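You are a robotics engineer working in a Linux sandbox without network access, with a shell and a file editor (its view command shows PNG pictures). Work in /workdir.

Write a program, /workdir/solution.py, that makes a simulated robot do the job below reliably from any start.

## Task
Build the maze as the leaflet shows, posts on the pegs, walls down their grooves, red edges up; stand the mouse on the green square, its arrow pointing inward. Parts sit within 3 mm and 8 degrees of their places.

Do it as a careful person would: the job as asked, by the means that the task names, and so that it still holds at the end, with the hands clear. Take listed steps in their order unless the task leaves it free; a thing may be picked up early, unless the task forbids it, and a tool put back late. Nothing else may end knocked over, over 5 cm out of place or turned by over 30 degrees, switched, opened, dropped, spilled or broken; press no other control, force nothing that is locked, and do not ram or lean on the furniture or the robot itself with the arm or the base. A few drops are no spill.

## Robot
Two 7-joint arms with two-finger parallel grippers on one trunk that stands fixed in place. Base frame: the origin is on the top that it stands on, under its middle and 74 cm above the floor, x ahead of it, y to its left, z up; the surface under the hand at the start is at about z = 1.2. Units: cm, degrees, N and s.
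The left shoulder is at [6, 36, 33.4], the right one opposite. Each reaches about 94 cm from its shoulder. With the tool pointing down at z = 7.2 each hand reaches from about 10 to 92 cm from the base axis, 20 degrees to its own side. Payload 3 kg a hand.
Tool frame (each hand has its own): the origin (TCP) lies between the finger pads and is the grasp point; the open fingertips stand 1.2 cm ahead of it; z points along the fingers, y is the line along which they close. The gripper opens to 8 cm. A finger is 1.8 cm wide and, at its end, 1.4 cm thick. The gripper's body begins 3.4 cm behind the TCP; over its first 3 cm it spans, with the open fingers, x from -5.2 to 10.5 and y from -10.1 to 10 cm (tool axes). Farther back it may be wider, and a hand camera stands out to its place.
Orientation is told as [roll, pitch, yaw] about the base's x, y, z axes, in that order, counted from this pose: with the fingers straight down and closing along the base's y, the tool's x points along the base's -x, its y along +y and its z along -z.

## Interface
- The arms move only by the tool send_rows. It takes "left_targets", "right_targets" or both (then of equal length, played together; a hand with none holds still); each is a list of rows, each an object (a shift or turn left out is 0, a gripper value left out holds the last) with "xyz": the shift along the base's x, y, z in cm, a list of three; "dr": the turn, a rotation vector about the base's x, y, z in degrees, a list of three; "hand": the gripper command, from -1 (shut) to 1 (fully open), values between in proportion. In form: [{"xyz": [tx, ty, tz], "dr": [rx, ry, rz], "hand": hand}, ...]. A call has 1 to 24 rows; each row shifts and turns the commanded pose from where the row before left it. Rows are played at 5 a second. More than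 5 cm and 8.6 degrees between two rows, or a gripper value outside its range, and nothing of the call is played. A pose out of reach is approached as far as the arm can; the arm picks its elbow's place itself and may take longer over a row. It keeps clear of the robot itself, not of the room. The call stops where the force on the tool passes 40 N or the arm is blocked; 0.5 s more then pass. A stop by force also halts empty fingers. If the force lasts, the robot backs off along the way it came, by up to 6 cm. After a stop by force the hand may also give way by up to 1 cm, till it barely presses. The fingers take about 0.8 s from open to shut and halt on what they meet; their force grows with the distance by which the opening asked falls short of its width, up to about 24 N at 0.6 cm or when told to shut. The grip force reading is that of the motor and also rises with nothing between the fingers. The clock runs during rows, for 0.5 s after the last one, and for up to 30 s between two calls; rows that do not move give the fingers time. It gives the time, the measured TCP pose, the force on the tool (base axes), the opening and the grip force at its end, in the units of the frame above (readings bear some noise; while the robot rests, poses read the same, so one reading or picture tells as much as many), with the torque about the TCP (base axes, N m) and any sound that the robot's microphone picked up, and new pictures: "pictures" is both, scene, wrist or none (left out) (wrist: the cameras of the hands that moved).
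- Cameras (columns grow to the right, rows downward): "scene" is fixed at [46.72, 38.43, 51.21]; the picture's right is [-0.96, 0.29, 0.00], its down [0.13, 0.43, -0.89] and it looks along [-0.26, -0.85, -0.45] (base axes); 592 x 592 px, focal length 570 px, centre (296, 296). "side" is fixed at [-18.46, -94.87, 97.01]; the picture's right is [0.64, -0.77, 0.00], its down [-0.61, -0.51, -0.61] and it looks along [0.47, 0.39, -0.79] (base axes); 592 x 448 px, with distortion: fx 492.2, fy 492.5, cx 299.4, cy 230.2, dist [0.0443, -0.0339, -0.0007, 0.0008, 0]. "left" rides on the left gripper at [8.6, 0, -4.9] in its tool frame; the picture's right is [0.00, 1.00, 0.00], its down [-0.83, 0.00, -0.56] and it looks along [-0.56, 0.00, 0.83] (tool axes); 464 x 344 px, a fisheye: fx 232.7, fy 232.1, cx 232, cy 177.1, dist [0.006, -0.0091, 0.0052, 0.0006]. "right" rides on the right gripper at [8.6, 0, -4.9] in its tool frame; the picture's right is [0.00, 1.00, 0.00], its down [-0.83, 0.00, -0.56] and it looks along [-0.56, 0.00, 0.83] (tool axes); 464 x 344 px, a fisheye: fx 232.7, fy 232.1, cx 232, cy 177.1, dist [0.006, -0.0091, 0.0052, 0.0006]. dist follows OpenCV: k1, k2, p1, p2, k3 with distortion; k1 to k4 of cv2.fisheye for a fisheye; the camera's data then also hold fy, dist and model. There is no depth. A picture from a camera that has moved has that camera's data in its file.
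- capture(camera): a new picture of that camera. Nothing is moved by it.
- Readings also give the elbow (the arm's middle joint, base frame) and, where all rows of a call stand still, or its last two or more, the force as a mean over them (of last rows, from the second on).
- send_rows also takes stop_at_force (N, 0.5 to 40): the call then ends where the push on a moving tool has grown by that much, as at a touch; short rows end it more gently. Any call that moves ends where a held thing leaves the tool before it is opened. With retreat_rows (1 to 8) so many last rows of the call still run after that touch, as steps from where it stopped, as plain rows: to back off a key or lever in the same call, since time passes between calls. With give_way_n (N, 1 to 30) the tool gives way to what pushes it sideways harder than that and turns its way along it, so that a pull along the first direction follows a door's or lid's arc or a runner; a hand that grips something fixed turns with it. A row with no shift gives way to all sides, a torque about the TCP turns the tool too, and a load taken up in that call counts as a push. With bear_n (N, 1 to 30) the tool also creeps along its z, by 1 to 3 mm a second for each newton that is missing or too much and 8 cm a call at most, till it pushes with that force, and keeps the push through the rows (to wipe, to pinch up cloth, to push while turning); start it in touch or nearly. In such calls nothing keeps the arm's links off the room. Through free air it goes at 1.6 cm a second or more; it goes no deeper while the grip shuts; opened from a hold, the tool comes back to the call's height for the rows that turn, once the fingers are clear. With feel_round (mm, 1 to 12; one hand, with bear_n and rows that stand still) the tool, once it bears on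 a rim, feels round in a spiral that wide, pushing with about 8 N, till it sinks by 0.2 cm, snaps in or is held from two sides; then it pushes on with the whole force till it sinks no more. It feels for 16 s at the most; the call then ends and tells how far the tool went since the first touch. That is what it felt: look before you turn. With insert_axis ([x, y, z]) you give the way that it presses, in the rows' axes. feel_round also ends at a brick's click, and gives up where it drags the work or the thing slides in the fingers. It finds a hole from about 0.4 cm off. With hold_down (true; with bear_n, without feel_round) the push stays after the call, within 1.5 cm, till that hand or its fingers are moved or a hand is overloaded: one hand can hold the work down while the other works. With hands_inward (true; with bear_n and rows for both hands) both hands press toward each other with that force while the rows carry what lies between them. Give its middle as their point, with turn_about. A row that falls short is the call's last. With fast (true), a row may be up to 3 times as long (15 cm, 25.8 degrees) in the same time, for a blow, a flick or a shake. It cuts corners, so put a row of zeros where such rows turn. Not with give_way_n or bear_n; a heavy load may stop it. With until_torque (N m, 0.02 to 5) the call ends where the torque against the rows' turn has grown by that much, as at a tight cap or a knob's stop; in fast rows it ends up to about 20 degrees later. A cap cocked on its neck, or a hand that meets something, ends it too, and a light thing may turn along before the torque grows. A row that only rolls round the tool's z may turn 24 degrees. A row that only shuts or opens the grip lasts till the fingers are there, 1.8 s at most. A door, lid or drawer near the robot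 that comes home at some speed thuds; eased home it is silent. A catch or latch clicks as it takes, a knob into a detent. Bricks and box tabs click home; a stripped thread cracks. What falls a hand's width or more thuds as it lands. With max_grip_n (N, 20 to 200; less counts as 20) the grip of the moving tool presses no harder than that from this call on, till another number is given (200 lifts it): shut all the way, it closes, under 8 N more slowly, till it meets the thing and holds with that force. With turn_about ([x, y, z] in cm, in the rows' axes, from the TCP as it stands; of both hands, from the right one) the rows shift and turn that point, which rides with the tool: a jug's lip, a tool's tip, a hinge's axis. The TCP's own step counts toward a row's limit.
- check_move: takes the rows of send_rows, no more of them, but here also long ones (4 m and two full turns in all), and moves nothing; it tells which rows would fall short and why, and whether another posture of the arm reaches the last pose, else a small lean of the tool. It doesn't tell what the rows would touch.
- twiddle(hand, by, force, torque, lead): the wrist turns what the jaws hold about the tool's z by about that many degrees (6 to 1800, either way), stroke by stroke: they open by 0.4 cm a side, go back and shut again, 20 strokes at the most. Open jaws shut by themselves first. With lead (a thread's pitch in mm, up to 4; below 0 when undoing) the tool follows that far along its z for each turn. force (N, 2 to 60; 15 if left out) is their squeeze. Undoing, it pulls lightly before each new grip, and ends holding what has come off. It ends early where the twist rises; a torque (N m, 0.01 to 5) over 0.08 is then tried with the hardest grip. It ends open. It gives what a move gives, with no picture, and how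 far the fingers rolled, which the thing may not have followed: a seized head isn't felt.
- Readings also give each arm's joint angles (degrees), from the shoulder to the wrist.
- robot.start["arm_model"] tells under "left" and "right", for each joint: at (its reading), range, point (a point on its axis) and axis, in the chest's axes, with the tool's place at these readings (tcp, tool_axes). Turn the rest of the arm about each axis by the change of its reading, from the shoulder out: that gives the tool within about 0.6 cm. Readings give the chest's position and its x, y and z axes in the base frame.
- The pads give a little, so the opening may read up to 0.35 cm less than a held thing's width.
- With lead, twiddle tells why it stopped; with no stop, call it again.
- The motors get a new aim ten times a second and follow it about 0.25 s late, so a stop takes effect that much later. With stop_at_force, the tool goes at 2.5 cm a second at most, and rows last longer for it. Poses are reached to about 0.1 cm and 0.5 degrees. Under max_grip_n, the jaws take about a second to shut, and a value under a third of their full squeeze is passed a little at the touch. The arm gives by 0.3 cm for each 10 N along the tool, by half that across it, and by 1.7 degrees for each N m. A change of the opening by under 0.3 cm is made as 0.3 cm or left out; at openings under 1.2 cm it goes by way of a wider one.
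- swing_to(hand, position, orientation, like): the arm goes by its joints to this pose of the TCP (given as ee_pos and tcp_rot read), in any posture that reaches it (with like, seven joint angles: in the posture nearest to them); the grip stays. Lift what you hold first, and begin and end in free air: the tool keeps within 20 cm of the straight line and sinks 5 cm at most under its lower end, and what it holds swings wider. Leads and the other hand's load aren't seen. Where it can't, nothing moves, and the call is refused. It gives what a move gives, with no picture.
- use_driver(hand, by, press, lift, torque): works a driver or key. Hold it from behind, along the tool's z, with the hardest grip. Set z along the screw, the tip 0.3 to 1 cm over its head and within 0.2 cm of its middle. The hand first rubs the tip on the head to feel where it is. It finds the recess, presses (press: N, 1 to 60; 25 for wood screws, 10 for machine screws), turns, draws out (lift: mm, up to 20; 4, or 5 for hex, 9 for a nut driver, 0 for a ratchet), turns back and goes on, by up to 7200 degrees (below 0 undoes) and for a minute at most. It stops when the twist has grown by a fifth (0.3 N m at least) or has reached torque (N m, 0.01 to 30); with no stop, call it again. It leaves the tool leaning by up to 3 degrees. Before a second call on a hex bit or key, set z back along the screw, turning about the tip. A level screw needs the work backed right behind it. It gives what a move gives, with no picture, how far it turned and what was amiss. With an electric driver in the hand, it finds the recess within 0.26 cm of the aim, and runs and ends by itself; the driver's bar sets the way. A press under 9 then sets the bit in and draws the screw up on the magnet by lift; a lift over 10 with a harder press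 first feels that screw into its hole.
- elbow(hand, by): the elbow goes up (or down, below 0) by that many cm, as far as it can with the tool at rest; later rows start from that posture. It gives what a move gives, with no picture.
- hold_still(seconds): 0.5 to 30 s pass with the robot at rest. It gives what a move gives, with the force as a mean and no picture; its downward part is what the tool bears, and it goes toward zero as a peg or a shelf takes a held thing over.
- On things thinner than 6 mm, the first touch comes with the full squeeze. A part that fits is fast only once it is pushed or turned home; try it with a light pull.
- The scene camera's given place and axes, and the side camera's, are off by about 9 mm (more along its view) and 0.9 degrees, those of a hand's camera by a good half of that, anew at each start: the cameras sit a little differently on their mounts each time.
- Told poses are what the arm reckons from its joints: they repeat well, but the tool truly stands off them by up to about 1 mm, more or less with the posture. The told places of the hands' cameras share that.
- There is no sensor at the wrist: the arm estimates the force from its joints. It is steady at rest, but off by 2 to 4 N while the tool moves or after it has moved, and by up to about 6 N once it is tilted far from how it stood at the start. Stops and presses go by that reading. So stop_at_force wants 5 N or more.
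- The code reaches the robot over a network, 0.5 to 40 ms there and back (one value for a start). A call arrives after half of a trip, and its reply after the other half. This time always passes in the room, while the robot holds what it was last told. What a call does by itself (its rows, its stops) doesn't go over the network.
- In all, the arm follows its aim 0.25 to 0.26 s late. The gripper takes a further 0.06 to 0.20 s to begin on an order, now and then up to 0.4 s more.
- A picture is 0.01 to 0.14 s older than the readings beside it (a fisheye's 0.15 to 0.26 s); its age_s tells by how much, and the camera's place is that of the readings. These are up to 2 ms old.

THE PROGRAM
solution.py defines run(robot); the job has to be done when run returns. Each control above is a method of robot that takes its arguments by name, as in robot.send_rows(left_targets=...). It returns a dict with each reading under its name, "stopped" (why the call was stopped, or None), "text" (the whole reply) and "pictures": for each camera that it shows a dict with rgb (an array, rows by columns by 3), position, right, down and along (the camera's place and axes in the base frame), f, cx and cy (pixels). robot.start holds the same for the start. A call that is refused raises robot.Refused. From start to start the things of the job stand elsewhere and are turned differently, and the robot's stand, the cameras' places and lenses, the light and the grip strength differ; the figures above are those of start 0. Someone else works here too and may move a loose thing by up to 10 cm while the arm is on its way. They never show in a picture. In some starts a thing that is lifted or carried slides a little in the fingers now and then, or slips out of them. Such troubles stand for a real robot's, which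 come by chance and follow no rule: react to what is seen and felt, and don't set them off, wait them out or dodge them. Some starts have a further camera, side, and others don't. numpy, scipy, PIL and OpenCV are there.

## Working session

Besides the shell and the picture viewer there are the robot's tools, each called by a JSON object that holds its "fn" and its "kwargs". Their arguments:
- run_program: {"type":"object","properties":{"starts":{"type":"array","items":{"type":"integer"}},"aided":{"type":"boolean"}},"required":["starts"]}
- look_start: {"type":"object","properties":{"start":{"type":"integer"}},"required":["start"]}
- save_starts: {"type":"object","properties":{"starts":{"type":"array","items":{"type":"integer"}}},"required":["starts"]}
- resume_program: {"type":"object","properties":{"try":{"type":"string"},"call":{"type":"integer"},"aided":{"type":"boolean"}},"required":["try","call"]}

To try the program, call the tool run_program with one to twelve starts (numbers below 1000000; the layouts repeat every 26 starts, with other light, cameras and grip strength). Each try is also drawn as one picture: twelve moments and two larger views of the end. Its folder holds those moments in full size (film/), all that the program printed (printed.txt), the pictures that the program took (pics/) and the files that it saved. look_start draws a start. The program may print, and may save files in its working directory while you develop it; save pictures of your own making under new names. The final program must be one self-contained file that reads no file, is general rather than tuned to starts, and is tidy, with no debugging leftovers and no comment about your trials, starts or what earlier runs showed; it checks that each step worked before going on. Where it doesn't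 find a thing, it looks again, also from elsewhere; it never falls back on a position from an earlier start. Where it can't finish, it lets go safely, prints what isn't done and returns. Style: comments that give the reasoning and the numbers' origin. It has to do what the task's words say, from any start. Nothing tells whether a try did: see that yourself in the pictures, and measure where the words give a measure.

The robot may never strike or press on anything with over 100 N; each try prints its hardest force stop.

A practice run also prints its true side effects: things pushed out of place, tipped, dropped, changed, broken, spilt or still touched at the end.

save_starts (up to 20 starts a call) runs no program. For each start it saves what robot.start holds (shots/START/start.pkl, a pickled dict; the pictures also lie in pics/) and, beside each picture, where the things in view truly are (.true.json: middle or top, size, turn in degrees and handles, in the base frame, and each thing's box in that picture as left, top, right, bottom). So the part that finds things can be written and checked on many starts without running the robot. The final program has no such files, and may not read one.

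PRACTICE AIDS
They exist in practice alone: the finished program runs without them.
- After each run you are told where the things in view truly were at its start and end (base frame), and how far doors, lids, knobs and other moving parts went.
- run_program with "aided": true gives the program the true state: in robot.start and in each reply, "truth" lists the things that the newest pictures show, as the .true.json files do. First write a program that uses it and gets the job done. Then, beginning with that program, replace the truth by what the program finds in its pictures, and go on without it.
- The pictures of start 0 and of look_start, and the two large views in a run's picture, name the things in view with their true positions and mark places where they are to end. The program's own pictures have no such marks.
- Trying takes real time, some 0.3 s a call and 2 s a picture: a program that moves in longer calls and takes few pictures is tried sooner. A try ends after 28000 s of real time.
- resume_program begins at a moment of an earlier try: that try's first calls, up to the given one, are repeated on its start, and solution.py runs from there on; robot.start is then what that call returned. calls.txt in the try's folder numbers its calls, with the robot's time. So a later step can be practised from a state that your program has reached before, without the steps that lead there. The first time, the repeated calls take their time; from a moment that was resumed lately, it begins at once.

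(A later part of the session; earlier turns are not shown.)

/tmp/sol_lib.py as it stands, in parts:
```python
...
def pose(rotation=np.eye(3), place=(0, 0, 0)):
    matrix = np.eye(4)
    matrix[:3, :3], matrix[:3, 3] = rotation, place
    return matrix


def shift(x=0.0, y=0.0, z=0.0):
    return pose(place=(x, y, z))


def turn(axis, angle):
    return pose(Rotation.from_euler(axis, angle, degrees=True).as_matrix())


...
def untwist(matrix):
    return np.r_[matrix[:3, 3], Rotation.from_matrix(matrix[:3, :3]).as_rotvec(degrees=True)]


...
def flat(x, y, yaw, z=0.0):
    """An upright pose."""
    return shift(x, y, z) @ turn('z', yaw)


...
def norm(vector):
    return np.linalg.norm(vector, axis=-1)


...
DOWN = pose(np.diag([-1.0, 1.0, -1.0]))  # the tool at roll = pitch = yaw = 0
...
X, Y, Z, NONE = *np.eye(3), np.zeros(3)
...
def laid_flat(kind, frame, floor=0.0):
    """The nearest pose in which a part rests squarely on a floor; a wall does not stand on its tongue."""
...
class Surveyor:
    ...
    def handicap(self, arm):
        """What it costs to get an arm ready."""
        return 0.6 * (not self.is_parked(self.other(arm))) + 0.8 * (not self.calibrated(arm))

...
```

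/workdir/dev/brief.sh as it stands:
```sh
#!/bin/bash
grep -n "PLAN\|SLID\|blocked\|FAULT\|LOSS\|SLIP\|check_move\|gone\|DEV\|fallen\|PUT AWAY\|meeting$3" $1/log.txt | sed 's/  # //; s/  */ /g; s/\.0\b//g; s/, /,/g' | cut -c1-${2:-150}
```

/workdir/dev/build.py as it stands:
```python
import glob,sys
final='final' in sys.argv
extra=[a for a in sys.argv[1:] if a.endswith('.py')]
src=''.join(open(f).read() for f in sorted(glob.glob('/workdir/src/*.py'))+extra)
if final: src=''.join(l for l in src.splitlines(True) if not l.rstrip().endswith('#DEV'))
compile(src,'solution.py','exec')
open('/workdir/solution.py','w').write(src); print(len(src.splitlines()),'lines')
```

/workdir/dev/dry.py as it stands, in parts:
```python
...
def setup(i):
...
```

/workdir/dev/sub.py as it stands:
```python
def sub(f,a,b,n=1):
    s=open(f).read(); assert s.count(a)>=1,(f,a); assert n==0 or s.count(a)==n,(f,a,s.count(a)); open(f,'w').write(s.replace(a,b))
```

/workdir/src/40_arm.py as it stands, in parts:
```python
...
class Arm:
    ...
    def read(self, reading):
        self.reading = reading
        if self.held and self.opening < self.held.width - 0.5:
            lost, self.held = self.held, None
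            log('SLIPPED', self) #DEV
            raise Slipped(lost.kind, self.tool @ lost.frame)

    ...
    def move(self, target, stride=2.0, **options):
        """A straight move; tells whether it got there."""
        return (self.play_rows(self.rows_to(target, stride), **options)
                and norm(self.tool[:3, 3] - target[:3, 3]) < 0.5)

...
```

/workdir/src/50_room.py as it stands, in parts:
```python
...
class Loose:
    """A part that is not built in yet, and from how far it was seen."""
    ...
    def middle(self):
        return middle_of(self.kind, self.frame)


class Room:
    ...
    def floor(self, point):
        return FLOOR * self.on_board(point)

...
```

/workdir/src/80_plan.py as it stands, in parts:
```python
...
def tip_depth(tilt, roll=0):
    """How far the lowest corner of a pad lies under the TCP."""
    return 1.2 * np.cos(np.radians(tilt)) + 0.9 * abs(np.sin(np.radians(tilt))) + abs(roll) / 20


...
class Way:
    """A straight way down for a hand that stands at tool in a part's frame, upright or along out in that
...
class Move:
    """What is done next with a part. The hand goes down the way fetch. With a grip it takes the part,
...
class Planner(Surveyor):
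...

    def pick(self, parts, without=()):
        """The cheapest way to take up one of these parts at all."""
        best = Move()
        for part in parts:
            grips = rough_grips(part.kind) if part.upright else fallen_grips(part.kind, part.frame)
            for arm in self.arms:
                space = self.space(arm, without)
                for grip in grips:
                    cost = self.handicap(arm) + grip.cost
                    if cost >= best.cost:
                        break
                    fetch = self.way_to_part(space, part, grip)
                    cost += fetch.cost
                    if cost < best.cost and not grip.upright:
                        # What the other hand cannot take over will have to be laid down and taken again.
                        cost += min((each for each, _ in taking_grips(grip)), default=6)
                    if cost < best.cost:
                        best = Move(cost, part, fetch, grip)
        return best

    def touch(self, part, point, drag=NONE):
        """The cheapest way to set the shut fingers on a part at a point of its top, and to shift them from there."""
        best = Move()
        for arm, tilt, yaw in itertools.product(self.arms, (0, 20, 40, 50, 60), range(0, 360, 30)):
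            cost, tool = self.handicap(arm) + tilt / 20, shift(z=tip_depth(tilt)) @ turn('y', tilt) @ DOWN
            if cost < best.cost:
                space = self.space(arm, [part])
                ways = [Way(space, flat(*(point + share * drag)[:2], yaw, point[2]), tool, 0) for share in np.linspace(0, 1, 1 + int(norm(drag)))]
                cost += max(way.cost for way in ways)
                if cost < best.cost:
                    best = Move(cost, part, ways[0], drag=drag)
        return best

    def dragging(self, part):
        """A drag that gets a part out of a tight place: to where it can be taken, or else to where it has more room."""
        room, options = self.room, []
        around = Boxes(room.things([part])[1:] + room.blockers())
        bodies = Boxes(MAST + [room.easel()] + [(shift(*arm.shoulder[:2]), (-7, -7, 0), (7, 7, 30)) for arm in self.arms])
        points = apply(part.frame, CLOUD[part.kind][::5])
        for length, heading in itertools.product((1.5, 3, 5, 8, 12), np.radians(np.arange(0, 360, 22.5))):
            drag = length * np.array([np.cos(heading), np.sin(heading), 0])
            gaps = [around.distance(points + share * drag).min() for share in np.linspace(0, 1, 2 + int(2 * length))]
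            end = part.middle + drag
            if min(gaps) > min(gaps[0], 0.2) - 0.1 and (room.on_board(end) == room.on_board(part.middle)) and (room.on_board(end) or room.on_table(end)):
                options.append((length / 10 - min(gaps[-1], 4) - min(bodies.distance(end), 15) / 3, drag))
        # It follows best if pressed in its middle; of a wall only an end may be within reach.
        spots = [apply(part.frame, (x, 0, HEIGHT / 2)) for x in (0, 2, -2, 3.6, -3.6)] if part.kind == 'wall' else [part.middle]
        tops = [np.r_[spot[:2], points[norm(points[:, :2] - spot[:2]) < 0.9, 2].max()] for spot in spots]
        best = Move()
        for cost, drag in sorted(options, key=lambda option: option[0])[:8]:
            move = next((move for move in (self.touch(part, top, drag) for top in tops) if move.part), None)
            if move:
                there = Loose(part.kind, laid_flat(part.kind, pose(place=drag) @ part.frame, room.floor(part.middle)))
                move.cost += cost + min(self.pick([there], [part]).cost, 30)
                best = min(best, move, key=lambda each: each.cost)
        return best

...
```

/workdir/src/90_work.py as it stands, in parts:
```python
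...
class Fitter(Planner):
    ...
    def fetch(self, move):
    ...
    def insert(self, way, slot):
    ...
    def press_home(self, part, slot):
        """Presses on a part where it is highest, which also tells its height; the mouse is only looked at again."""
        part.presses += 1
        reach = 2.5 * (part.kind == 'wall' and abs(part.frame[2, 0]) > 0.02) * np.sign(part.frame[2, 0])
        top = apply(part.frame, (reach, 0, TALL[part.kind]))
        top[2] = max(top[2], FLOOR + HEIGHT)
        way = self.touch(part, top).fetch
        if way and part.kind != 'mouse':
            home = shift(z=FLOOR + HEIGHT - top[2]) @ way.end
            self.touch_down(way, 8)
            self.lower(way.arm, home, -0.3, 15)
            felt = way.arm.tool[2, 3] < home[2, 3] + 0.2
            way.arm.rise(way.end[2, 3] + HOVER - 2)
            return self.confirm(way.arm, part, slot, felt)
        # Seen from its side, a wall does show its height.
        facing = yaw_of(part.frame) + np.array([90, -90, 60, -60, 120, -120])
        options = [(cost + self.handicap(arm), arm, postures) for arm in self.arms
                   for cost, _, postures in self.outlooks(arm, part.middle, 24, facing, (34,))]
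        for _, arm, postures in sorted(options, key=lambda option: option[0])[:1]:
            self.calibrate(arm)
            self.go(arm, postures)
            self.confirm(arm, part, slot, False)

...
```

```bash
cd /workdir; export OMP_NUM_THREADS=1; cat > /tmp/e2.py <<'EOF'
import sys; sys.path.insert(0,'dev')
from sub import sub
f='src/80_plan.py'
s=open(f).read()
a=s.index("    def touch(self, part, point"); b=s.index("    def dragging(self, part)")
s=s[:a]+'''    def touch(self, part, points, drag=NONE):
        """The cheapest way to set the shut fingers on a part, at the first of these points of its top
        that they can get to, and to shift them from there."""
        best, spaces = Move(), [self.space(arm, [part]) for arm in self.arms]
        for point in points:
            for space, tilt, yaw in itertools.product(spaces, (0, 20, 40, 50, 60), range(0, 360, 30)):
                # Tilted pads touch with their lower corners.
                short = (1.2 * np.sin(np.radians(tilt)) - 0.9 * np.cos(np.radians(tilt))) * (tilt > 0)
                cost, tool = self.handicap(space.arm) + tilt / 20, shift(short, 0, tip_depth(tilt)) @ turn('y', tilt) @ DOWN
                ways, worst = [], 0
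                for place in np.linspace(point, point + drag, 1 + int(norm(drag))):
                    if cost + worst < best.cost:
                        ways.append(Way(space, flat(*place[:2], yaw, place[2]), tool, 0))
                        worst = max(worst, ways[-1].cost)
                if cost + worst < best.cost:
                    best = Move(cost + worst, part, ways[0], drag=drag)
            if best.part:
                break
        return best

'''+s[b:]
open(f,'w').write(s)
sub(f,'''            move = next((move for move in (self.touch(part, top, drag) for top in tops) if move.part), None)
            if move:
                there = Loose(part.kind, laid_flat(part.kind, pose(place=drag) @ part.frame, room.floor(part.middle)))
                move.cost += cost + min(self.pick([there], [part]).cost, 30)
                best = min(best, move, key=lambda each: each.cost)
''','''            move = self.touch(part, tops, drag)
            move.cost += cost
            if move.cost < best.cost:
                there = Loose(part.kind, laid_flat(part.kind, pose(place=drag) @ part.frame, room.floor(part.middle)))
                move.cost += self.pick([there], [part], min(best.cost - move.cost, 4 if there.upright else 16)).cost
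                best = min(best, move, key=lambda each: each.cost)
''')
sub(f,'''    def pick(self, parts, without=()):
        """The cheapest way to take up one of these parts at all."""
        best = Move()
''','''    def pick(self, parts, without=(), ceiling=np.inf):
        """The cheapest way to take up one of these parts at all; the search ends at a ceiling of the cost."""
        best = Move(ceiling)
''')
f='src/90_work.py'
sub(f,"way = self.touch(part, top).fetch","way = self.touch(part, [top]).fetch")
EOF
python /tmp/e2.py; cat > dev/t26.py <<'EOF'
import sys; sys.path.insert(0,'dev')
from dry import *
P=setup(16); room=P.room
part=min(room.loose,key=lambda p:norm(p.middle[:2]-(16.8,35)))
t=time.time(); m=P.dragging(part); print(m.cost,m.drag, m.part and (m.fetch.arm.side, untwist(m.fetch.end@DOWN).round(1)),time.time()-t)
EOF
(timeout 560 python dev/t19.py 5 14 > /tmp/d1.txt 2>&1 &) ; timeout 500 python dev/t26.py; sleep 60; cat /tmp/d1.txt
```

```text
-1.3699635102271077 [12.  0.  0.] ('left', array([17.7, 37. ,  5. ,  0. , 60. ,  0. ])) 17.219738245010376
17 k12 wall board=False [ 14. -49.   0.] right ([3.4, 1.2, 1.8], [0.0, 0.0, -1.0], 36, 0, 0) 7.0 takers 9 t2 meet ([0.0, 0.0, 3.1], [0.0, 1.0, 0.0], -12, 0, 0) at [43.  4. 21.] tilts 40 57 t9
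4 k9 wall board=True [ 26. -18.   2.] right ([-3.4, 1.1, 1.8], [0.0, 0.0, -1.0], -16, 0, 0) 6.1 takers 11 t2 meet ([1.8, -0.0, 3.1], [-0.0, -1.0, 0.0], -12, 0, 0) at [33. 23. 16.] tilts 53 40 t10
21 k9 wall board=False [ 40. -79.   0.] right ([2.3, 1.1, 1.8], [0.0, 0.0, 1.0], -16, 0, 0) 6.0 takers 8 t5 meet ([-3.0, 0.0, 3.1], [0.0, 1.0, 0.0], -12, 0, 0) at [37. -5. 18.] tilts 55 45 t9
8 k6 wall board=False [ 47. -66.   0.] right ([3.4, 1.1, 1.8], [0.0, 0.0, 1.0], -16, 0, 0) 6.3 takers 11 t5 meet ([-1.8, 0.0, 3.1], [0.0, 1.0, 0.0], -12, 0, 0) at [ 37. -10.  17.] tilts 55 38 t10
11 k5 post board=True [ 32. -15.   2.] left ([-0.0, 0.6, 1.8], [0.0, 0.0, -1.0], 0, 0, 0) 9.1 takers 0 t9 NO MEETING
24 k2 post board=True [ 29. -55.   2.] right ([0.0, 1.4, 2.8], [-1.0, 0.0, 0.0], 20, -14, 0) 12.5 takers 0 t3 NO MEETING
```

```bash
cd /workdir; pkill -f t19.py; cat /tmp/d1.txt | tail -n +7; python dev/build.py; python -c "import ast;ast.parse(open('solution.py').read())"; wc -l solution.py
```

```text
17 k1 post board=True [ 36. -27.   2.] right ([0.0, 0.8, 0.4], [1.0, 0.0, 0.0], -16, 0, 0) 4.8 takers 16 t6 meet ([0.0, 0.0, 3.1], [-0.0, -1.0, 0.0], 0, 0, 0) at [34. 12. 18.] tilts 60 60 t11
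2164 lines
2164 solution.py
```

{"fn": "run_program", "kwargs": {"starts": [68,54,71,62,63,66,57,75]}}

```text
start 68: the program ran to its end; ended at 855 s after 532 calls; force stops 0; side effects: mz wall4 is still touched; picture: runs/023_start68/film.png
truly, at the start (base frame, cm): maze post middle [12.3, -3.7, 1.8], turned -129.0 degrees; maze post middle [38.9, 41.8, 1.8], turned 137.0 degrees; maze post middle [56.1, -25.2, 1.8], turned -89.0 degrees; maze post middle [39.1, 25.6, 1.8], turned 106.0 degrees; maze post middle [51.6, -45.5, 1.8], turned 178.0 degrees; maze post middle [24.2, 28.1, 1.8], turned -168.0 degrees; maze wall middle [47.4, 42.9, 1.8], turned 131.0 degrees; maze wall middle [20.6, -19.8, 1.8], turned -173.0 degrees; maze wall middle [14.1, 18.9, 1.8], turned -97.0 degrees; maze wall middle [26.0, -43.9, 1.8], turned 65.0 degrees; maze wall middle [16.8, 35.0, 1.8], turned -98.0 degrees; maze wall middle [21.5, -29.4, 1.8], turned -50.0 degrees; maze wall middle [46.2, 23.8, 1.8], turned 158.0 degrees; maze wall middle [40.7, -28.4, 1.8], turned -68.0 degrees; maze wall middle [6.5, 15.3, 1.8], turned 12.0 degrees; robot mouse middle [34.2, -28.7, 1.1], turned 8.0 degrees
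truly, at the end (base frame, cm): maze post middle [41.2, 1.4, 3.0], turned -90.0 degrees; maze post middle [31.6, -8.2, 3.0], turned -90.0 degrees; maze post middle [41.2, -8.2, 3.0], turned 90.0 degrees; maze post middle [31.6, 11.0, 3.0], turned 91.0 degrees; maze post middle [31.6, 1.4, 3.0], turned 90.0 degrees; maze post middle [41.2, 11.0, 3.0], turned 175.0 degrees; maze wall middle [41.2, -3.4, 3.0], turned 90.0 degrees; maze wall middle [46.1, -8.3, 3.0], turned 0.0 degrees; maze wall middle [26.7, 11.0, 3.0], turned 180.0 degrees; maze wall middle [36.4, 11.1, 3.0], turned 0.0 degrees; maze wall middle [15.7, 34.1, 1.8], turned -104.0 degrees; maze wall middle [22.0, -13.0, 3.0], turned 90.0 degrees; maze wall middle [31.6, -12.9, 3.0], turned 90.0 degrees; maze wall middle [36.5, 1.4, 3.0], turned -180.0 degrees; maze wall middle [22.0, 6.2, 3.0], turned -90.0 degrees; robot mouse middle [34.2, -28.7, 1.1], turned 8.0 degrees
Not finished: no wall is within reach. Still to be put in: wall at [(2, 0), (3, 0)], mouse at [(0.5, 0.5)]

start 54: the program ran to its end; ended at 720 s after 538 calls; force stops 0; side effects: none; picture: runs/023_start54/film.png
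truly, at the start (base frame, cm): maze post middle [40.6, -70.0, 1.8], turned 122.0 degrees; maze post middle [10.6, -3.2, 1.8], turned -163.0 degrees; maze post middle [28.6, -71.4, 1.8], turned 68.0 degrees; maze post middle [10.8, -22.0, 1.8], turned 42.0 degrees; maze post middle [49.4, -59.3, 1.8], turned 151.0 degrees; maze post middle [17.4, -2.2, 1.8], turned 179.0 degrees; maze wall middle [8.7, -8.3, 1.8], turned -11.0 degrees; maze wall middle [17.3, -31.3, 1.8], turned -100.0 degrees; maze wall middle [16.9, 7.6, 1.8], turned 149.0 degrees; maze wall middle [40.1, -56.6, 1.8], turned -124.0 degrees; maze wall middle [45.8, 12.8, 1.8], turned 117.0 degrees; maze wall middle [13.0, -48.0, 1.8], turned -165.0 degrees; maze wall middle [29.6, 3.0, 1.8], turned -90.0 degrees; maze wall middle [27.6, -63.5, 1.8], turned -39.0 degrees; maze wall middle [45.8, -1.2, 1.8], turned -179.0 degrees; robot mouse middle [10.6, -61.8, 1.1], turned -145.0 degrees
truly, at the end (base frame, cm): maze post middle [31.6, -38.2, 3.0], turned 178.0 degrees; maze post middle [41.2, -19.0, 3.0], turned 92.0 degrees; maze post middle [31.6, -19.0, 3.0], turned 90.0 degrees; maze post middle [41.2, -28.6, 3.0], turned 90.0 degrees; maze post middle [31.6, -28.6, 3.0], turned -90.0 degrees; maze post middle [41.2, -38.2, 3.0], turned 90.0 degrees; maze wall middle [22.0, -43.0, 3.0], turned -90.0 degrees; maze wall middle [22.0, -33.4, 3.0], turned -90.0 degrees; maze wall middle [26.9, -19.0, 3.0], turned 180.0 degrees; maze wall middle [36.4, -19.1, 3.0], turned 0.0 degrees; maze wall middle [36.4, -28.5, 3.0], turned -180.0 degrees; maze wall middle [22.0, -23.8, 3.0], turned -90.0 degrees; maze wall middle [46.1, -38.2, 3.0], turned -180.0 degrees; maze wall middle [31.5, -43.1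, 3.0], turned -90.0 degrees; maze wall middle [41.2, -33.5, 3.0], turned -90.0 degrees; robot mouse middle [26.8, -14.3, 2.3], turned -90.0 degrees

start 71: the program ran to its end; ended at 659 s after 510 calls; force stops 0; side effects: none; picture: runs/023_start71/film.png
truly, at the start (base frame, cm): maze post middle [18.3, -61.5, 1.8], turned 24.0 degrees; maze post middle [21.1, -4.4, 1.8], turned 58.0 degrees; maze post middle [36.3, -76.4, 1.8], turned 12.0 degrees; maze post middle [10.5, -15.2, 1.8], turned 46.0 degrees; maze post middle [24.4, -73.4, 1.8], turned -80.0 degrees; maze post middle [17.5, -13.1, 1.8], turned 71.0 degrees; maze wall middle [26.0, 17.2, 1.8], turned 130.0 degrees; maze wall middle [18.8, -31.9, 1.8], turned -109.0 degrees; maze wall middle [29.9, -0.6, 1.8], turned -124.0 degrees; maze wall middle [49.3, -60.0, 1.8], turned -95.0 degrees; maze wall middle [4.0, 6.9, 1.8], turned -178.0 degrees; maze wall middle [34.0, -63.6, 1.8], turned 35.0 degrees; maze wall middle [51.3, -1.1, 1.8], turned 51.0 degrees; maze wall middle [20.6, -68.0, 1.8], turned -5.0 degrees; maze wall middle [41.4, 5.2, 1.8], turned 34.0 degrees; robot mouse middle [12.5, -59.1, 1.1], turned 3.0 degrees
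truly, at the end (base frame, cm): maze post middle [41.2, -38.2, 3.0], turned 90.0 degrees; maze post middle [31.6, -19.0, 3.0], turned 0.0 degrees; maze post middle [31.6, -38.2, 3.0], turned 0.0 degrees; maze post middle [41.2, -19.0, 3.0], turned 90.0 degrees; maze post middle [31.6, -28.6, 3.0], turned -5.0 degrees; maze post middle [41.2, -28.6, 3.0], turned 0.0 degrees; maze wall middle [46.1, -38.2, 3.0], turned 0.0 degrees; maze wall middle [22.0, -33.4, 3.0], turned -90.0 degrees; maze wall middle [41.2, -33.5, 3.0], turned -90.0 degrees; maze wall middle [26.8, -19.0, 3.0], turned 0.0 degrees; maze wall middle [22.0, -23.8, 3.0], turned -90.0 degrees; maze wall middle [36.5, -19.0, 3.0], turned 180.0 degrees; maze wall middle [31.7, -43.0, 3.0], turned -90.0 degrees; maze wall middle [22.0, -43.0, 3.0], turned -90.0 degrees; maze wall middle [36.5, -28.7, 3.0], turned 0.0 degrees; robot mouse middle [26.8, -14.1, 2.3], turned -90.0 degrees

start 62: the program ran to its end; ended at 618 s after 476 calls; force stops 0; side effects: none; picture: runs/023_start62/film.png
truly, at the start (base frame, cm): maze post middle [52.2, -78.1, 1.8], turned -73.0 degrees; maze post middle [16.6, -49.3, 1.8], turned -116.0 degrees; maze post middle [9.5, -66.7, 1.8], turned 4.0 degrees; maze post middle [46.3, -3.6, 1.8], turned -52.0 degrees; maze post middle [13.0, -71.6, 1.8], turned 107.0 degrees; maze post middle [48.9, -13.6, 1.8], turned 159.0 degrees; maze wall middle [19.2, -24.3, 1.8], turned -23.0 degrees; maze wall middle [42.4, -79.8, 1.8], turned 100.0 degrees; maze wall middle [33.0, -22.3, 1.8], turned -37.0 degrees; maze wall middle [12.9, -82.0, 1.8], turned 134.0 degrees; maze wall middle [32.6, -11.6, 1.8], turned -166.0 degrees; maze wall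 middle [60.8, -75.4, 1.8], turned 59.0 degrees; maze wall middle [44.4, -25.2, 1.8], turned -164.0 degrees; maze wall middle [23.3, -87.5, 1.8], turned 43.0 degrees; maze wall middle [42.7, -12.5, 1.8], turned 120.0 degrees; robot mouse middle [33.0, -82.5, 1.1], turned -28.0 degrees
truly, at the end (base frame, cm): maze post middle [31.6, -39.0, 3.0], turned -2.0 degrees; maze post middle [41.2, -58.2, 3.0], turned 180.0 degrees; maze post middle [41.2, -48.6, 3.0], turned 90.0 degrees; maze post middle [31.6, -48.6, 3.0], turned -92.0 degrees; maze post middle [41.2, -39.0, 3.0], turned 1.0 degrees; maze post middle [31.6, -58.2, 3.0], turned 180.0 degrees; maze wall middle [22.0, -63.0, 3.0], turned -90.0 degrees; maze wall middle [36.4, -48.6, 3.0], turned -180.0 degrees; maze wall middle [22.0, -43.8, 3.0], turned -90.0 degrees; maze wall middle [46.1, -58.2, 3.0], turned -180.0 degrees; maze wall middle [26.8, -39.0, 3.0], turned 180.0 degrees; maze wall middle [22.0, -53.3, 3.0], turned 90.0 degrees; maze wall middle [36.5, -39.0, 3.0], turned 180.0 degrees; maze wall middle [41.2, -53.4, 3.0], turned -90.0 degrees; maze wall middle [31.7, -63.0, 3.0], turned 90.0 degrees; robot mouse middle [26.8, -34.1, 2.3], turned -90.0 degrees

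start 63: the program ran to its end; ended at 848 s after 626 calls; force stops 0; side effects: none; picture: runs/023_start63/film.png
truly, at the start (base frame, cm): maze post middle [39.4, -32.2, 1.8], turned 148.0 degrees; maze post middle [34.0, 32.2, 1.8], turned 27.0 degrees; maze post middle [16.9, -30.7, 1.8], turned -3.0 degrees; maze post middle [48.6, 37.2, 1.8], turned 15.0 degrees; maze post middle [39.7, -37.8, 1.8], turned 51.0 degrees; maze post middle [29.6, 35.5, 1.8], turned -137.0 degrees; maze wall middle [39.3, 33.9, 1.8], turned 106.0 degrees; maze wall middle [52.5, -37.7, 1.8], turned 8.0 degrees; maze wall middle [16.6, 28.5, 1.8], turned 76.0 degrees; maze wall middle [12.2, -16.6, 1.8], turned -101.0 degrees; maze wall middle [47.0, 28.7, 1.8], turned -94.0 degrees; maze wall middle [31.3, -26.6, 1.8], turned -94.0 degrees; maze wall middle [11.1, 13.3, 1.8], turned 50.0 degrees; maze wall middle [45.7, -27.1, 1.8], turned 91.0 degrees; maze wall middle [57.1, 28.0, 1.8], turned -93.0 degrees; robot mouse middle [41.4, -44.1, 1.1], turned -132.0 degrees
truly, at the end (base frame, cm): maze post middle [31.6, -8.2, 3.0], turned 1.0 degrees; maze post middle [41.2, 1.4, 3.0], turned -180.0 degrees; maze post middle [41.2, -8.2, 3.0], turned 0.0 degrees; maze post middle [31.6, 1.4, 3.0], turned -180.0 degrees; maze post middle [31.6, 11.0, 3.0], turned 90.0 degrees; maze post middle [41.2, 11.0, 3.0], turned 180.0 degrees; maze wall middle [31.7, -13.1, 3.0], turned 90.0 degrees; maze wall middle [36.5, 11.0, 3.0], turned 0.0 degrees; maze wall middle [22.0, -3.4, 3.0], turned -90.0 degrees; maze wall middle [26.8, 10.9, 3.0], turned 180.0 degrees; maze wall middle [46.0, -8.2, 3.0], turned 180.0 degrees; maze wall middle [41.2, -3.5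, 3.0], turned -90.0 degrees; maze wall middle [22.0, -13.0, 3.0], turned 90.0 degrees; maze wall middle [36.4, 1.4, 3.0], turned 180.0 degrees; maze wall middle [22.0, 6.2, 3.0], turned 90.0 degrees; robot mouse middle [26.8, 15.8, 2.3], turned -90.0 degrees

start 66: the program ran to its end; ended at 644 s after 485 calls; force stops 0; side effects: none; picture: runs/023_start66/film.png
truly, at the start (base frame, cm): maze post middle [36.0, -80.8, 1.8], turned -68.0 degrees; maze post middle [26.2, 1.1, 1.8], turned 53.0 degrees; maze post middle [32.4, -62.7, 1.8], turned -133.0 degrees; maze post middle [11.0, -25.2, 1.8], turned -166.0 degrees; maze post middle [38.8, -88.0, 1.8], turned -127.0 degrees; maze post middle [13.3, -15.1, 1.8], turned -154.0 degrees; maze wall middle [19.3, -10.0, 1.8], turned -107.0 degrees; maze wall middle [6.3, -72.9, 1.8], turned -62.0 degrees; maze wall middle [11.1, 4.1, 1.8], turned 11.0 degrees; maze wall middle [17.3, -74.9, 1.8], turned 137.0 degrees; maze wall middle [51.1, -3.2, 1.8], turned -151.0 degrees; maze wall middle [55.1, -72.7, 1.8], turned -31.0 degrees; maze wall middle [35.0, -3.8, 1.8], turned -32.0 degrees; maze wall middle [24.3, -73.3, 1.8], turned 100.0 degrees; maze wall middle [44.3, -11.9, 1.8], turned -117.0 degrees; robot mouse middle [15.8, -59.7, 1.1], turned -20.0 degrees
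truly, at the end (base frame, cm): maze post middle [31.6, -38.6, 3.0], turned 0.0 degrees; maze post middle [31.6, -48.2, 3.0], turned 3.0 degrees; maze post middle [41.2, -38.6, 3.0], turned -90.0 degrees; maze post middle [41.2, -48.2, 3.0], turned 179.0 degrees; maze post middle [31.6, -29.0, 3.0], turned 180.0 degrees; maze post middle [41.2, -29.0, 3.0], turned 90.0 degrees; maze wall middle [22.0, -33.8, 3.0], turned -90.0 degrees; maze wall middle [22.0, -43.4, 3.0], turned -90.0 degrees; maze wall middle [22.0, -53.0, 3.0], turned -90.0 degrees; maze wall middle [36.4, -29.1, 3.0], turned 180.0 degrees; maze wall middle [41.2, -43.4, 3.0], turned -90.0 degrees; maze wall middle [36.5, -38.6, 3.0], turned -1.0 degrees; maze wall middle [26.8, -29.1, 3.0], turned 0.0 degrees; maze wall middle [31.7, -53.0, 3.0], turned 90.0 degrees; maze wall middle [46.0, -48.3, 3.0], turned -180.0 degrees; robot mouse middle [26.8, -24.2, 2.3], turned -90.0 degrees

start 57: the program ran to its end; ended at 1445 s after 785 calls; force stops 2, the hardest at 40 N; side effects: mz wall3 is still touched; picture: runs/023_start57/film.png
truly, at the start (base frame, cm): maze post middle [41.8, -52.3, 1.8], turned 157.0 degrees; maze post middle [53.5, -5.0, 1.8], turned 71.0 degrees; maze post middle [5.7, -59.5, 1.8], turned 101.0 degrees; maze post middle [28.3, -3.8, 1.8], turned -62.0 degrees; maze post middle [24.7, -75.7, 1.8], turned 76.0 degrees; maze post middle [38.2, -0.7, 1.8], turned -132.0 degrees; maze wall middle [20.2, -3.0, 1.8], turned 175.0 degrees; maze wall middle [26.4, -56.2, 1.8], turned 177.0 degrees; maze wall middle [59.4, 7.0, 1.8], turned 12.0 degrees; maze wall middle [12.1, -23.7, 1.8], turned 137.0 degrees; maze wall middle [30.6, 3.7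, 1.8], turned -52.0 degrees; maze wall middle [41.1, -73.5, 1.8], turned 9.0 degrees; maze wall middle [43.5, 2.9, 1.8], turned -94.0 degrees; maze wall middle [17.8, -46.8, 1.8], turned -125.0 degrees; maze wall middle [29.8, 12.6, 1.8], turned -134.0 degrees; robot mouse middle [39.0, -62.1, 1.1], turned 129.0 degrees
truly, at the end (base frame, cm): maze post middle [41.2, -38.2, 3.0], turned -90.0 degrees; maze post middle [41.2, -28.6, 3.0], turned -90.0 degrees; maze post middle [41.2, -19.0, 3.0], turned 180.0 degrees; maze post middle [31.6, -28.6, 3.0], turned 180.0 degrees; maze post middle [31.6, -19.0, 3.0], turned -180.0 degrees; maze post middle [31.6, -38.2, 3.0], turned -180.0 degrees; maze wall middle [36.4, -18.9, 3.0], turned 0.0 degrees; maze wall middle [22.0, -43.0, 3.0], turned 90.0 degrees; maze wall middle [36.4, -28.6, 3.0], turned 0.0 degrees; maze wall middle [11.3, -24.5, 2.2], turned 113.0 degrees; maze wall middle [26.8, -19.0, 3.0], turned 180.0 degrees; maze wall middle [31.7, -43.0, 3.0], turned -90.0 degrees; maze wall middle [46.1, -38.2, 3.0], turned -180.0 degrees; maze wall middle [22.0, -33.4, 3.0], turned 90.0 degrees; maze wall middle [41.2, -33.4, 3.0], turned 90.0 degrees; robot mouse middle [39.0, -62.1, 1.1], turned 129.0 degrees
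Not finished: the wall would not go in. Still to be put in: wall at [(1, 0), (2, 0)], mouse at [(0.5, 0.5)]

start 75: the program ran to its end; ended at 765 s after 637 calls; force stops 0; side effects: none; picture: runs/023_start75/film.png
truly, at the start (base frame, cm): maze post middle [10.3, -4.7, 1.8], turned -125.0 degrees; maze post middle [31.8, 43.4, 1.8], turned 18.0 degrees; maze post middle [27.0, -29.3, 1.8], turned -157.0 degrees; maze post middle [53.4, 42.0, 1.8], turned 166.0 degrees; maze post middle [27.2, -24.4, 1.8], turned 49.0 degrees; maze post middle [58.1, 35.1, 1.8], turned 71.0 degrees; maze wall middle [25.9, 26.2, 1.8], turned -1.0 degrees; maze wall middle [27.3, -39.7, 1.8], turned -178.0 degrees; maze wall middle [11.5, 3.4, 1.8], turned -120.0 degrees; maze wall middle [58.1, -34.4, 1.8], turned -125.0 degrees; maze wall middle [41.8, 33.2, 1.8], turned 148.0 degrees; maze wall middle [42.3, -35.2, 1.8], turned -63.0 degrees; maze wall middle [8.4, 21.0, 1.8], turned 33.0 degrees; maze wall middle [49.9, -26.6, 1.8], turned 4.0 degrees; maze wall middle [29.1, 37.2, 1.8], turned -135.0 degrees; robot mouse middle [11.4, -18.6, 1.1], turned -60.0 degrees
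truly, at the end (base frame, cm): maze post middle [41.2, 1.4, 3.0], turned 0.0 degrees; maze post middle [41.2, -8.2, 3.0], turned -90.0 degrees; maze post middle [41.2, 11.0, 3.0], turned -90.0 degrees; maze post middle [31.6, 1.4, 3.0], turned -5.0 degrees; maze post middle [31.6, 11.0, 3.0], turned 90.0 degrees; maze post middle [31.6, -8.2, 3.0], turned 180.0 degrees; maze wall middle [31.6, -12.9, 3.0], turned 90.0 degrees; maze wall middle [36.5, 11.0, 3.0], turned 180.0 degrees; maze wall middle [22.0, 6.2, 3.0], turned -90.0 degrees; maze wall middle [26.9, 11.0, 3.0], turned 180.0 degrees; maze wall middle [41.2, -3.5, 3.0], turned 90.0 degrees; maze wall middle [46.0, -8.2, 3.0], turned 0.0 degrees; maze wall middle [22.0, -3.3, 3.0], turned -90.0 degrees; maze wall middle [36.5, 1.3, 3.0], turned 0.0 degrees; maze wall middle [22.0, -13.1, 3.0], turned 90.0 degrees; robot mouse middle [26.8, 15.8, 2.3], turned -90.0 degrees
```

```bash
cd /workdir; bash dev/brief.sh runs/023_start68 190 | tail -32; echo; bash dev/brief.sh runs/023_start57 190 | tail -70
```

```text
278:PLAN ('post',(1,1)) left post [39. 25.7 1.8] ([0,0,2.8],[0,1,0],0,0,0) 0.71 direct short 0
310:PLAN ('post',(3,1)) left post [38.7 42.1 1.8] ([0,0,2.8],[0,1,0],0,0,0) 0.7 direct short 0
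340:PLAN ('post',(2,1)) right post [ 51.7 -45.3 1.8] ([0,0,2.8],[0,1,0],0,0,0) 0.99 direct short 0
373:PLAN ('post',(1,2)) right post [24.2 28.3 1.8] ([0,0,2.8],[0,1,0],-10,0,0) 0.97 direct short 0
392:blocked [ 0.059 -0.079 2.11 ]
405:PLAN ('post',(3,2)) right post [ 56.1 -25. 1.8] ([0,0,2.8],[0,1,0],12,0,0) 1.55 direct short 0
407:FAULT no clear way for the right arm
408:PLAN ('post',(3,2)) right post [ 56.1 -25. 1.8] ([0,0,2.8],[0,1,0],24,0,0) 2.06 direct short 0
441:PLAN ('post',(2,2)) left post [12.4 -3.6 1.8] ([0,0,2.8],[0,1,0],-22,0,-9) 2.86 relay
453:PUT AWAY left post
465:PLAN ('post',(2,2)) left post [32.3 41.6 1.8] ([0,0,2.8],[0,1,0],24,0,0) 1.27 direct short 0
497:PLAN ('wall',(2,1),(2,2)) left wall [ 40.7 -28.2 1.8] ([0,0,2.8],[0,1,0],0,0,0) 0.35 direct short 0
529:PLAN ('wall',(2,2),(3,2)) left wall [47.2 42.9 1.8] ([0,0,2.8],[0,1,0],0,0,0) 0.39 direct short 0
560:PLAN ('wall',(3,2),(3,3)) left wall [ 20.6 -19.6 1.8] ([1.8,0,2.8],[0,1,0],0,0,0) 0.97 direct short 0
592:PLAN ('wall',(1,0),(1,1)) right wall [14.1 19.1 1.8] ([0,0,2.8],[0,1,0],0,0,0) 0.97 direct short 0
627:PLAN ('wall',(3,1),(4,1)) right wall [46.1 24. 1.8] ([1.8,0,2.8],[0,1,0],0,0,0) 1.29 direct short 0
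657:PLAN ('wall',(1,1),(1,2)) right wall [ 26. -43.7 1.8] ([0,0,2.8],[0,1,0],-10,0,0) 2.62 direct short 0
691:PLAN ('wall',(3,0),(4,0)) right wall [ 21.5 -29.3 1.8] ([3.6,0,2.9],[0,1,0],48,0,0) 5.59 direct short 2
723:PLAN ('wall',(1,0),(2,0)) left wall [ 6.5 15.5 1.8] ([3.9,0,3],[0,1,0],60,0,0) 7.34 direct short 2
752:PLAN ('wall',(2,0),(3,0)) left wall [16.6 35.3 1.8] ([4.4,0,3],[0,1,0],60,0,-33) 6.48 relay
759:FAULT the wall cannot be taken as planned
760:PLAN ('wall',(2,0),(3,0)) left wall [16.5 35.2 1.8] ([4.4,0,3],[0,1,0],60,0,-42) 7.35 relay
771:FAULT the fingers did not close on the wall
772:PLAN ('wall',(2,0),(3,0)) left wall [16.6 35.2 1.8] ([4.4,0,3],[0,1,0],60,-8,-41) 8.27 relay
778:FAULT the wall cannot be taken as planned
779:NO PLAN [('mouse',array([ 34.2,-28.6,1. ])),('wall',array([15.5,34.2,1.8]))]
780:gone wall [15.5 34.2 1.8]
786:NO PLAN [('mouse',array([ 34.2,-28.6,1. ])),('wall',array([15.5,34.5,1.8]))]
787:gone wall [15.5 34.5 1.8]
793:NO PLAN [('mouse',array([ 34.2,-28.6,1. ])),('wall',array([15.5,34.4,1.8]))]
794:gone wall [15.5 34.4 1.8]

448:PLAN ('wall',(3,1),(4,1)) right wall [ 41.1 -73.6 1.8] ([0,0,2.8],[0,1,0],24,0,0) 1.82 direct short 0
480:PLAN ('wall',(1,0),(1,1)) right wall [30.4 3.8 1.8] ([0,0,2.8],[0,1,0],24,0,0) 1.39 direct short 0
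511:PLAN ('wall',(1,1),(1,2)) right wall [20. -3.1 1.8] ([0,0,2.8],[0,1,0],0,0,0) 0.67 direct short 0
544:PLAN ('wall',(2,0),(3,0)) right wall [ 18. -46.8 1.8] ([3.9,0,3],[0,1,0],60,0,0) 7.28 direct short 2
586:PLAN ('wall',(3,0),(4,0)) right wall [ 26.4 -56.4 1.8] ([1.8,0,2.8],[0,1,0],12,0,0) 4.31 direct short 0
618:PLAN ('wall',(1,0),(2,0)) right wall [ 12.2 -23.8 1.8] ([3,0,2.9],[0,1,0],48,0,-38) 5.68 relay
630: 571.5 r SLIPPED [9.79,-19.2,7.41] [0.6,47.9,99.8] F[-0.6,-0.2,-2.9] w0 g15.9 j[45,7,39,164,-17,59,1] STOP stopped in row 4 (right hand): the held thing left the tool; the commanded pose
631:LOSS a wall slipped out of the fingers [ 10.3 -22.2 4.5 0.4 0.3 99.4]
637:PLAN ('wall',(1,0),(2,0)) right wall [ 11.4 -24.9 1.8] ([1.8,0,2.9],[0,1,0],48,3,-11) 4.4 relay
648: 596.3 r SLIPPED [9.84,-20.58,7.63] [4.2,47.6,103.8] F[-3.4,-0.7,-2.8] w0 g16.1 j[62,4,22,167,-13,58,-5] STOP stopped in row 4 (right hand): the held thing left the tool; the commanded p
649:LOSS a wall slipped out of the fingers [ 10. -22.4 4.7 2.3 2.3 100.7]
655:PLAN ('wall',(1,0),(2,0)) right wall [ 11.3 -24.9 1.8] ([1.8,0,2.9],[0,1,0],48,3,-11) 4.45 relay
666: 620.6 r SLIPPED [9.69,-20.52,7.73] [4.1,47.9,104.7] F[-1.5,-2.6,-2.4] w0 g16 j[58,4,27,167,-14,58,-5] STOP stopped in row 4 (right hand): the held thing left the tool; the commanded pos
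667:LOSS a wall slipped out of the fingers [ 9.9 -22.3 4.9 2. 2.4 101.6]
673:PLAN ('wall',(1,0),(2,0)) right wall [ 11.3 -24.9 1.8] ([1.8,0,2.9],[0,1,0],48,3,-11) 4.51 relay
685: 645.9 r SLIPPED [9.94,-22.15,8.21] [3.9,47.8,105.4] F[-0.9,1,-1.8] w0 g15.3 j[50,0,36,170,-13,58,-6] STOP stopped in row 3 (right hand): the held thing left the tool; the commanded pose
686:LOSS a wall slipped out of the fingers [ 10.2 -23.9 5.3 2. 2.2 102.5]
692:PLAN ('wall',(1,0),(2,0)) right wall [ 11. -25. 1.8] ([3,0,2.9],[0,1,0],48,0,-12) 4.67 relay
704: 672.9 r SLIPPED [9.57,-21.46,8.27] [-0.2,47.5,101.1] F[-1.3,-0.6,-3.1] w0 g15.4 j[64,0,23,169,-13,58,-3] STOP stopped in row 4 (right hand): the held thing left the tool; the commanded 
705:LOSS a wall slipped out of the fingers [ 10.2 -24.4 5.4 0.3 -0.5 101.2]
711:PLAN ('wall',(1,0),(2,0)) right wall [ 10.9 -24.9 1.8] ([1.8,0,2.9],[0,1,0],48,3,-11) 4.54 relay
717:FAULT the wall cannot be taken as planned
718:PLAN ('wall',(1,0),(2,0)) left wall [ 10.8 -25. 1.8] ([-3.9,0,2.8],[0,1,0],-22,0,-15) 5.02 relay
744:gone wall [ 10.8 -25. 1.8]
745:FAULT a wall is no longer where it was
754:PLAN ('wall',(1,0),(2,0)) left wall [ 11. -24.8 1.8] ([3,0,2.8],[0,1,0],24,14,-1) 3.95 relay
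767:FAULT the fingers did not close on the wall
768:PLAN ('wall',(1,0),(2,0)) left wall [ 11. -24.9 1.8] ([-3.9,0,2.8],[0,1,0],-22,0,-24) 4.42 relay
776:gone wall [ 11. -24.9 1.8]
777:FAULT a wall is no longer where it was
786:PLAN ('wall',(1,0),(2,0)) left wall [ 11. -24.7 1.8] ([-3.9,0,2.8],[0,1,0],-22,8,-13) 5.03 relay
800:gone wall [ 11. -24.7 1.8]
801:FAULT a wall is no longer where it was
817:PLAN ('wall',(1,0),(2,0)) left wall [ 11. -24.7 1.8] ([-3.9,0,2.8],[0,1,0],-22,-15,-10) 5.66 relay
827:FAULT the fingers met something on their way down to a wall
828:PLAN ('wall',(1,0),(2,0)) left wall [ 11. -25.1 1.8] ([-3,0,2.8],[0,1,0],-22,0,-21) 5.97 relay
834:gone wall [ 11. -25.1 1.8]
835:FAULT a wall is no longer where it was
844:PLAN ('wall',(1,0),(2,0)) right wall [ 11.1 -24.8 1.8] ([3,0,2.9],[0,1,0],48,0,-18) 5.97 relay
860:FAULT the fingers did not close on the wall
861:PLAN ('wall',(1,0),(2,0)) right wall [ 10.8 -24.9 1.8] ([1.8,0,2.9],[0,1,0],48,14,-15) 5.97 relay
870:FAULT the fingers met something on their way down to a wall
871:PLAN ('wall',(1,0),(2,0)) right wall [ 10.7 -24.8 1.8] ([-3.9,0,2.8],[0,1,0],-10,-19,-4) 6.79 relay
885:FAULT the fingers did not close on the wall
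886:PLAN ('wall',(1,0),(2,0)) right wall [ 11. -24.8 1.8] ([3,0,2.8],[0,1,0],36,17,-10) 6.72 relay
900:FAULT the fingers did not close on the wall
901:PLAN ('wall',(1,0),(2,0)) right wall [ 10.7 -24.8 1.8] ('DRAG',array([ 4.59220119,11.08655439,0. ])) -3.47 relay
906:gone wall [ 10.7 -24.8 1.8]
914:PLAN ('wall',(1,0),(2,0)) left wall [ 10.7 -24.9 1.8] ([3,0,2.8],[0,1,0],24,20,1) 5.51 relay
927:FAULT the fingers met something on their way down to a wall
928:PLAN ('wall',(1,0),(2,0)) left wall [ 10.7 -25. 1.8] ([-3.9,0,2.8],[0,1,0],-10,-19,-4) 6.67 relay
940:FAULT the fingers did not close on the wall
941:PLAN ('wall',(1,0),(2,0)) left wall [ 10.8 -25. 1.8] ([0,0,3],[0,1,0],60,0,-42) 7.24 relay
955:FAULT the fingers did not close on the wall
956:PLAN ('wall',(1,0),(2,0)) left wall [ 10.8 -25. 1.8] ([3.9,0,2.8],[0,1,0],24,25,6) 7.27 relay
970:gone wall [ 10.8 -25. 1.8]
971:FAULT a wall is no longer where it was
981:PLAN ('wall',(1,0),(2,0)) left wall [ 11.1 -24.8 1.8] ([-3,0,2.8],[0,1,0],-22,0,-36) 7 relay
988:gone wall [ 11.1 -24.8 1.8]
989:FAULT a wall is no longer where it was
998:PLAN ('wall',(1,0),(2,0)) left wall [ 11.1 -24.7 1.8] ([4.4,0,2.9],[0,1,0],48,0,-37) 7.18 relay
1011:FAULT the fingers did not close on the wall
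1012:PLAN ('wall',(1,0),(2,0)) right wall [ 11. -24.9 1.8] ([0,0,3],[0,1,0],60,0,-42) 7.53 relay
1028:FAULT the fingers did not close on the wall
1029:PLAN ('wall',(1,0),(2,0)) right wall [ 10.9 -24.7 1.8] ([3.9,0,2.8],[0,1,0],36,21,2) 7.26 relay
1038:FAULT the fingers met something on their way down to a wall
1039:PLAN ('wall',(1,0),(2,0)) right wall [ 10.9 -24.9 1.8] ([-3,0,2.8],[0,1,0],-22,0,-14) 7.27 relay
1046:FAULT the wall cannot be taken as planned
1047:PLAN ('wall',(1,0),(2,0)) right wall [ 11. -24.8 1.8] ('DRAG',array([ 4.59220119,11.08655439,0. ])) -3.42 relay
1053:gone wall [ 11. -24.8 1.8]
```

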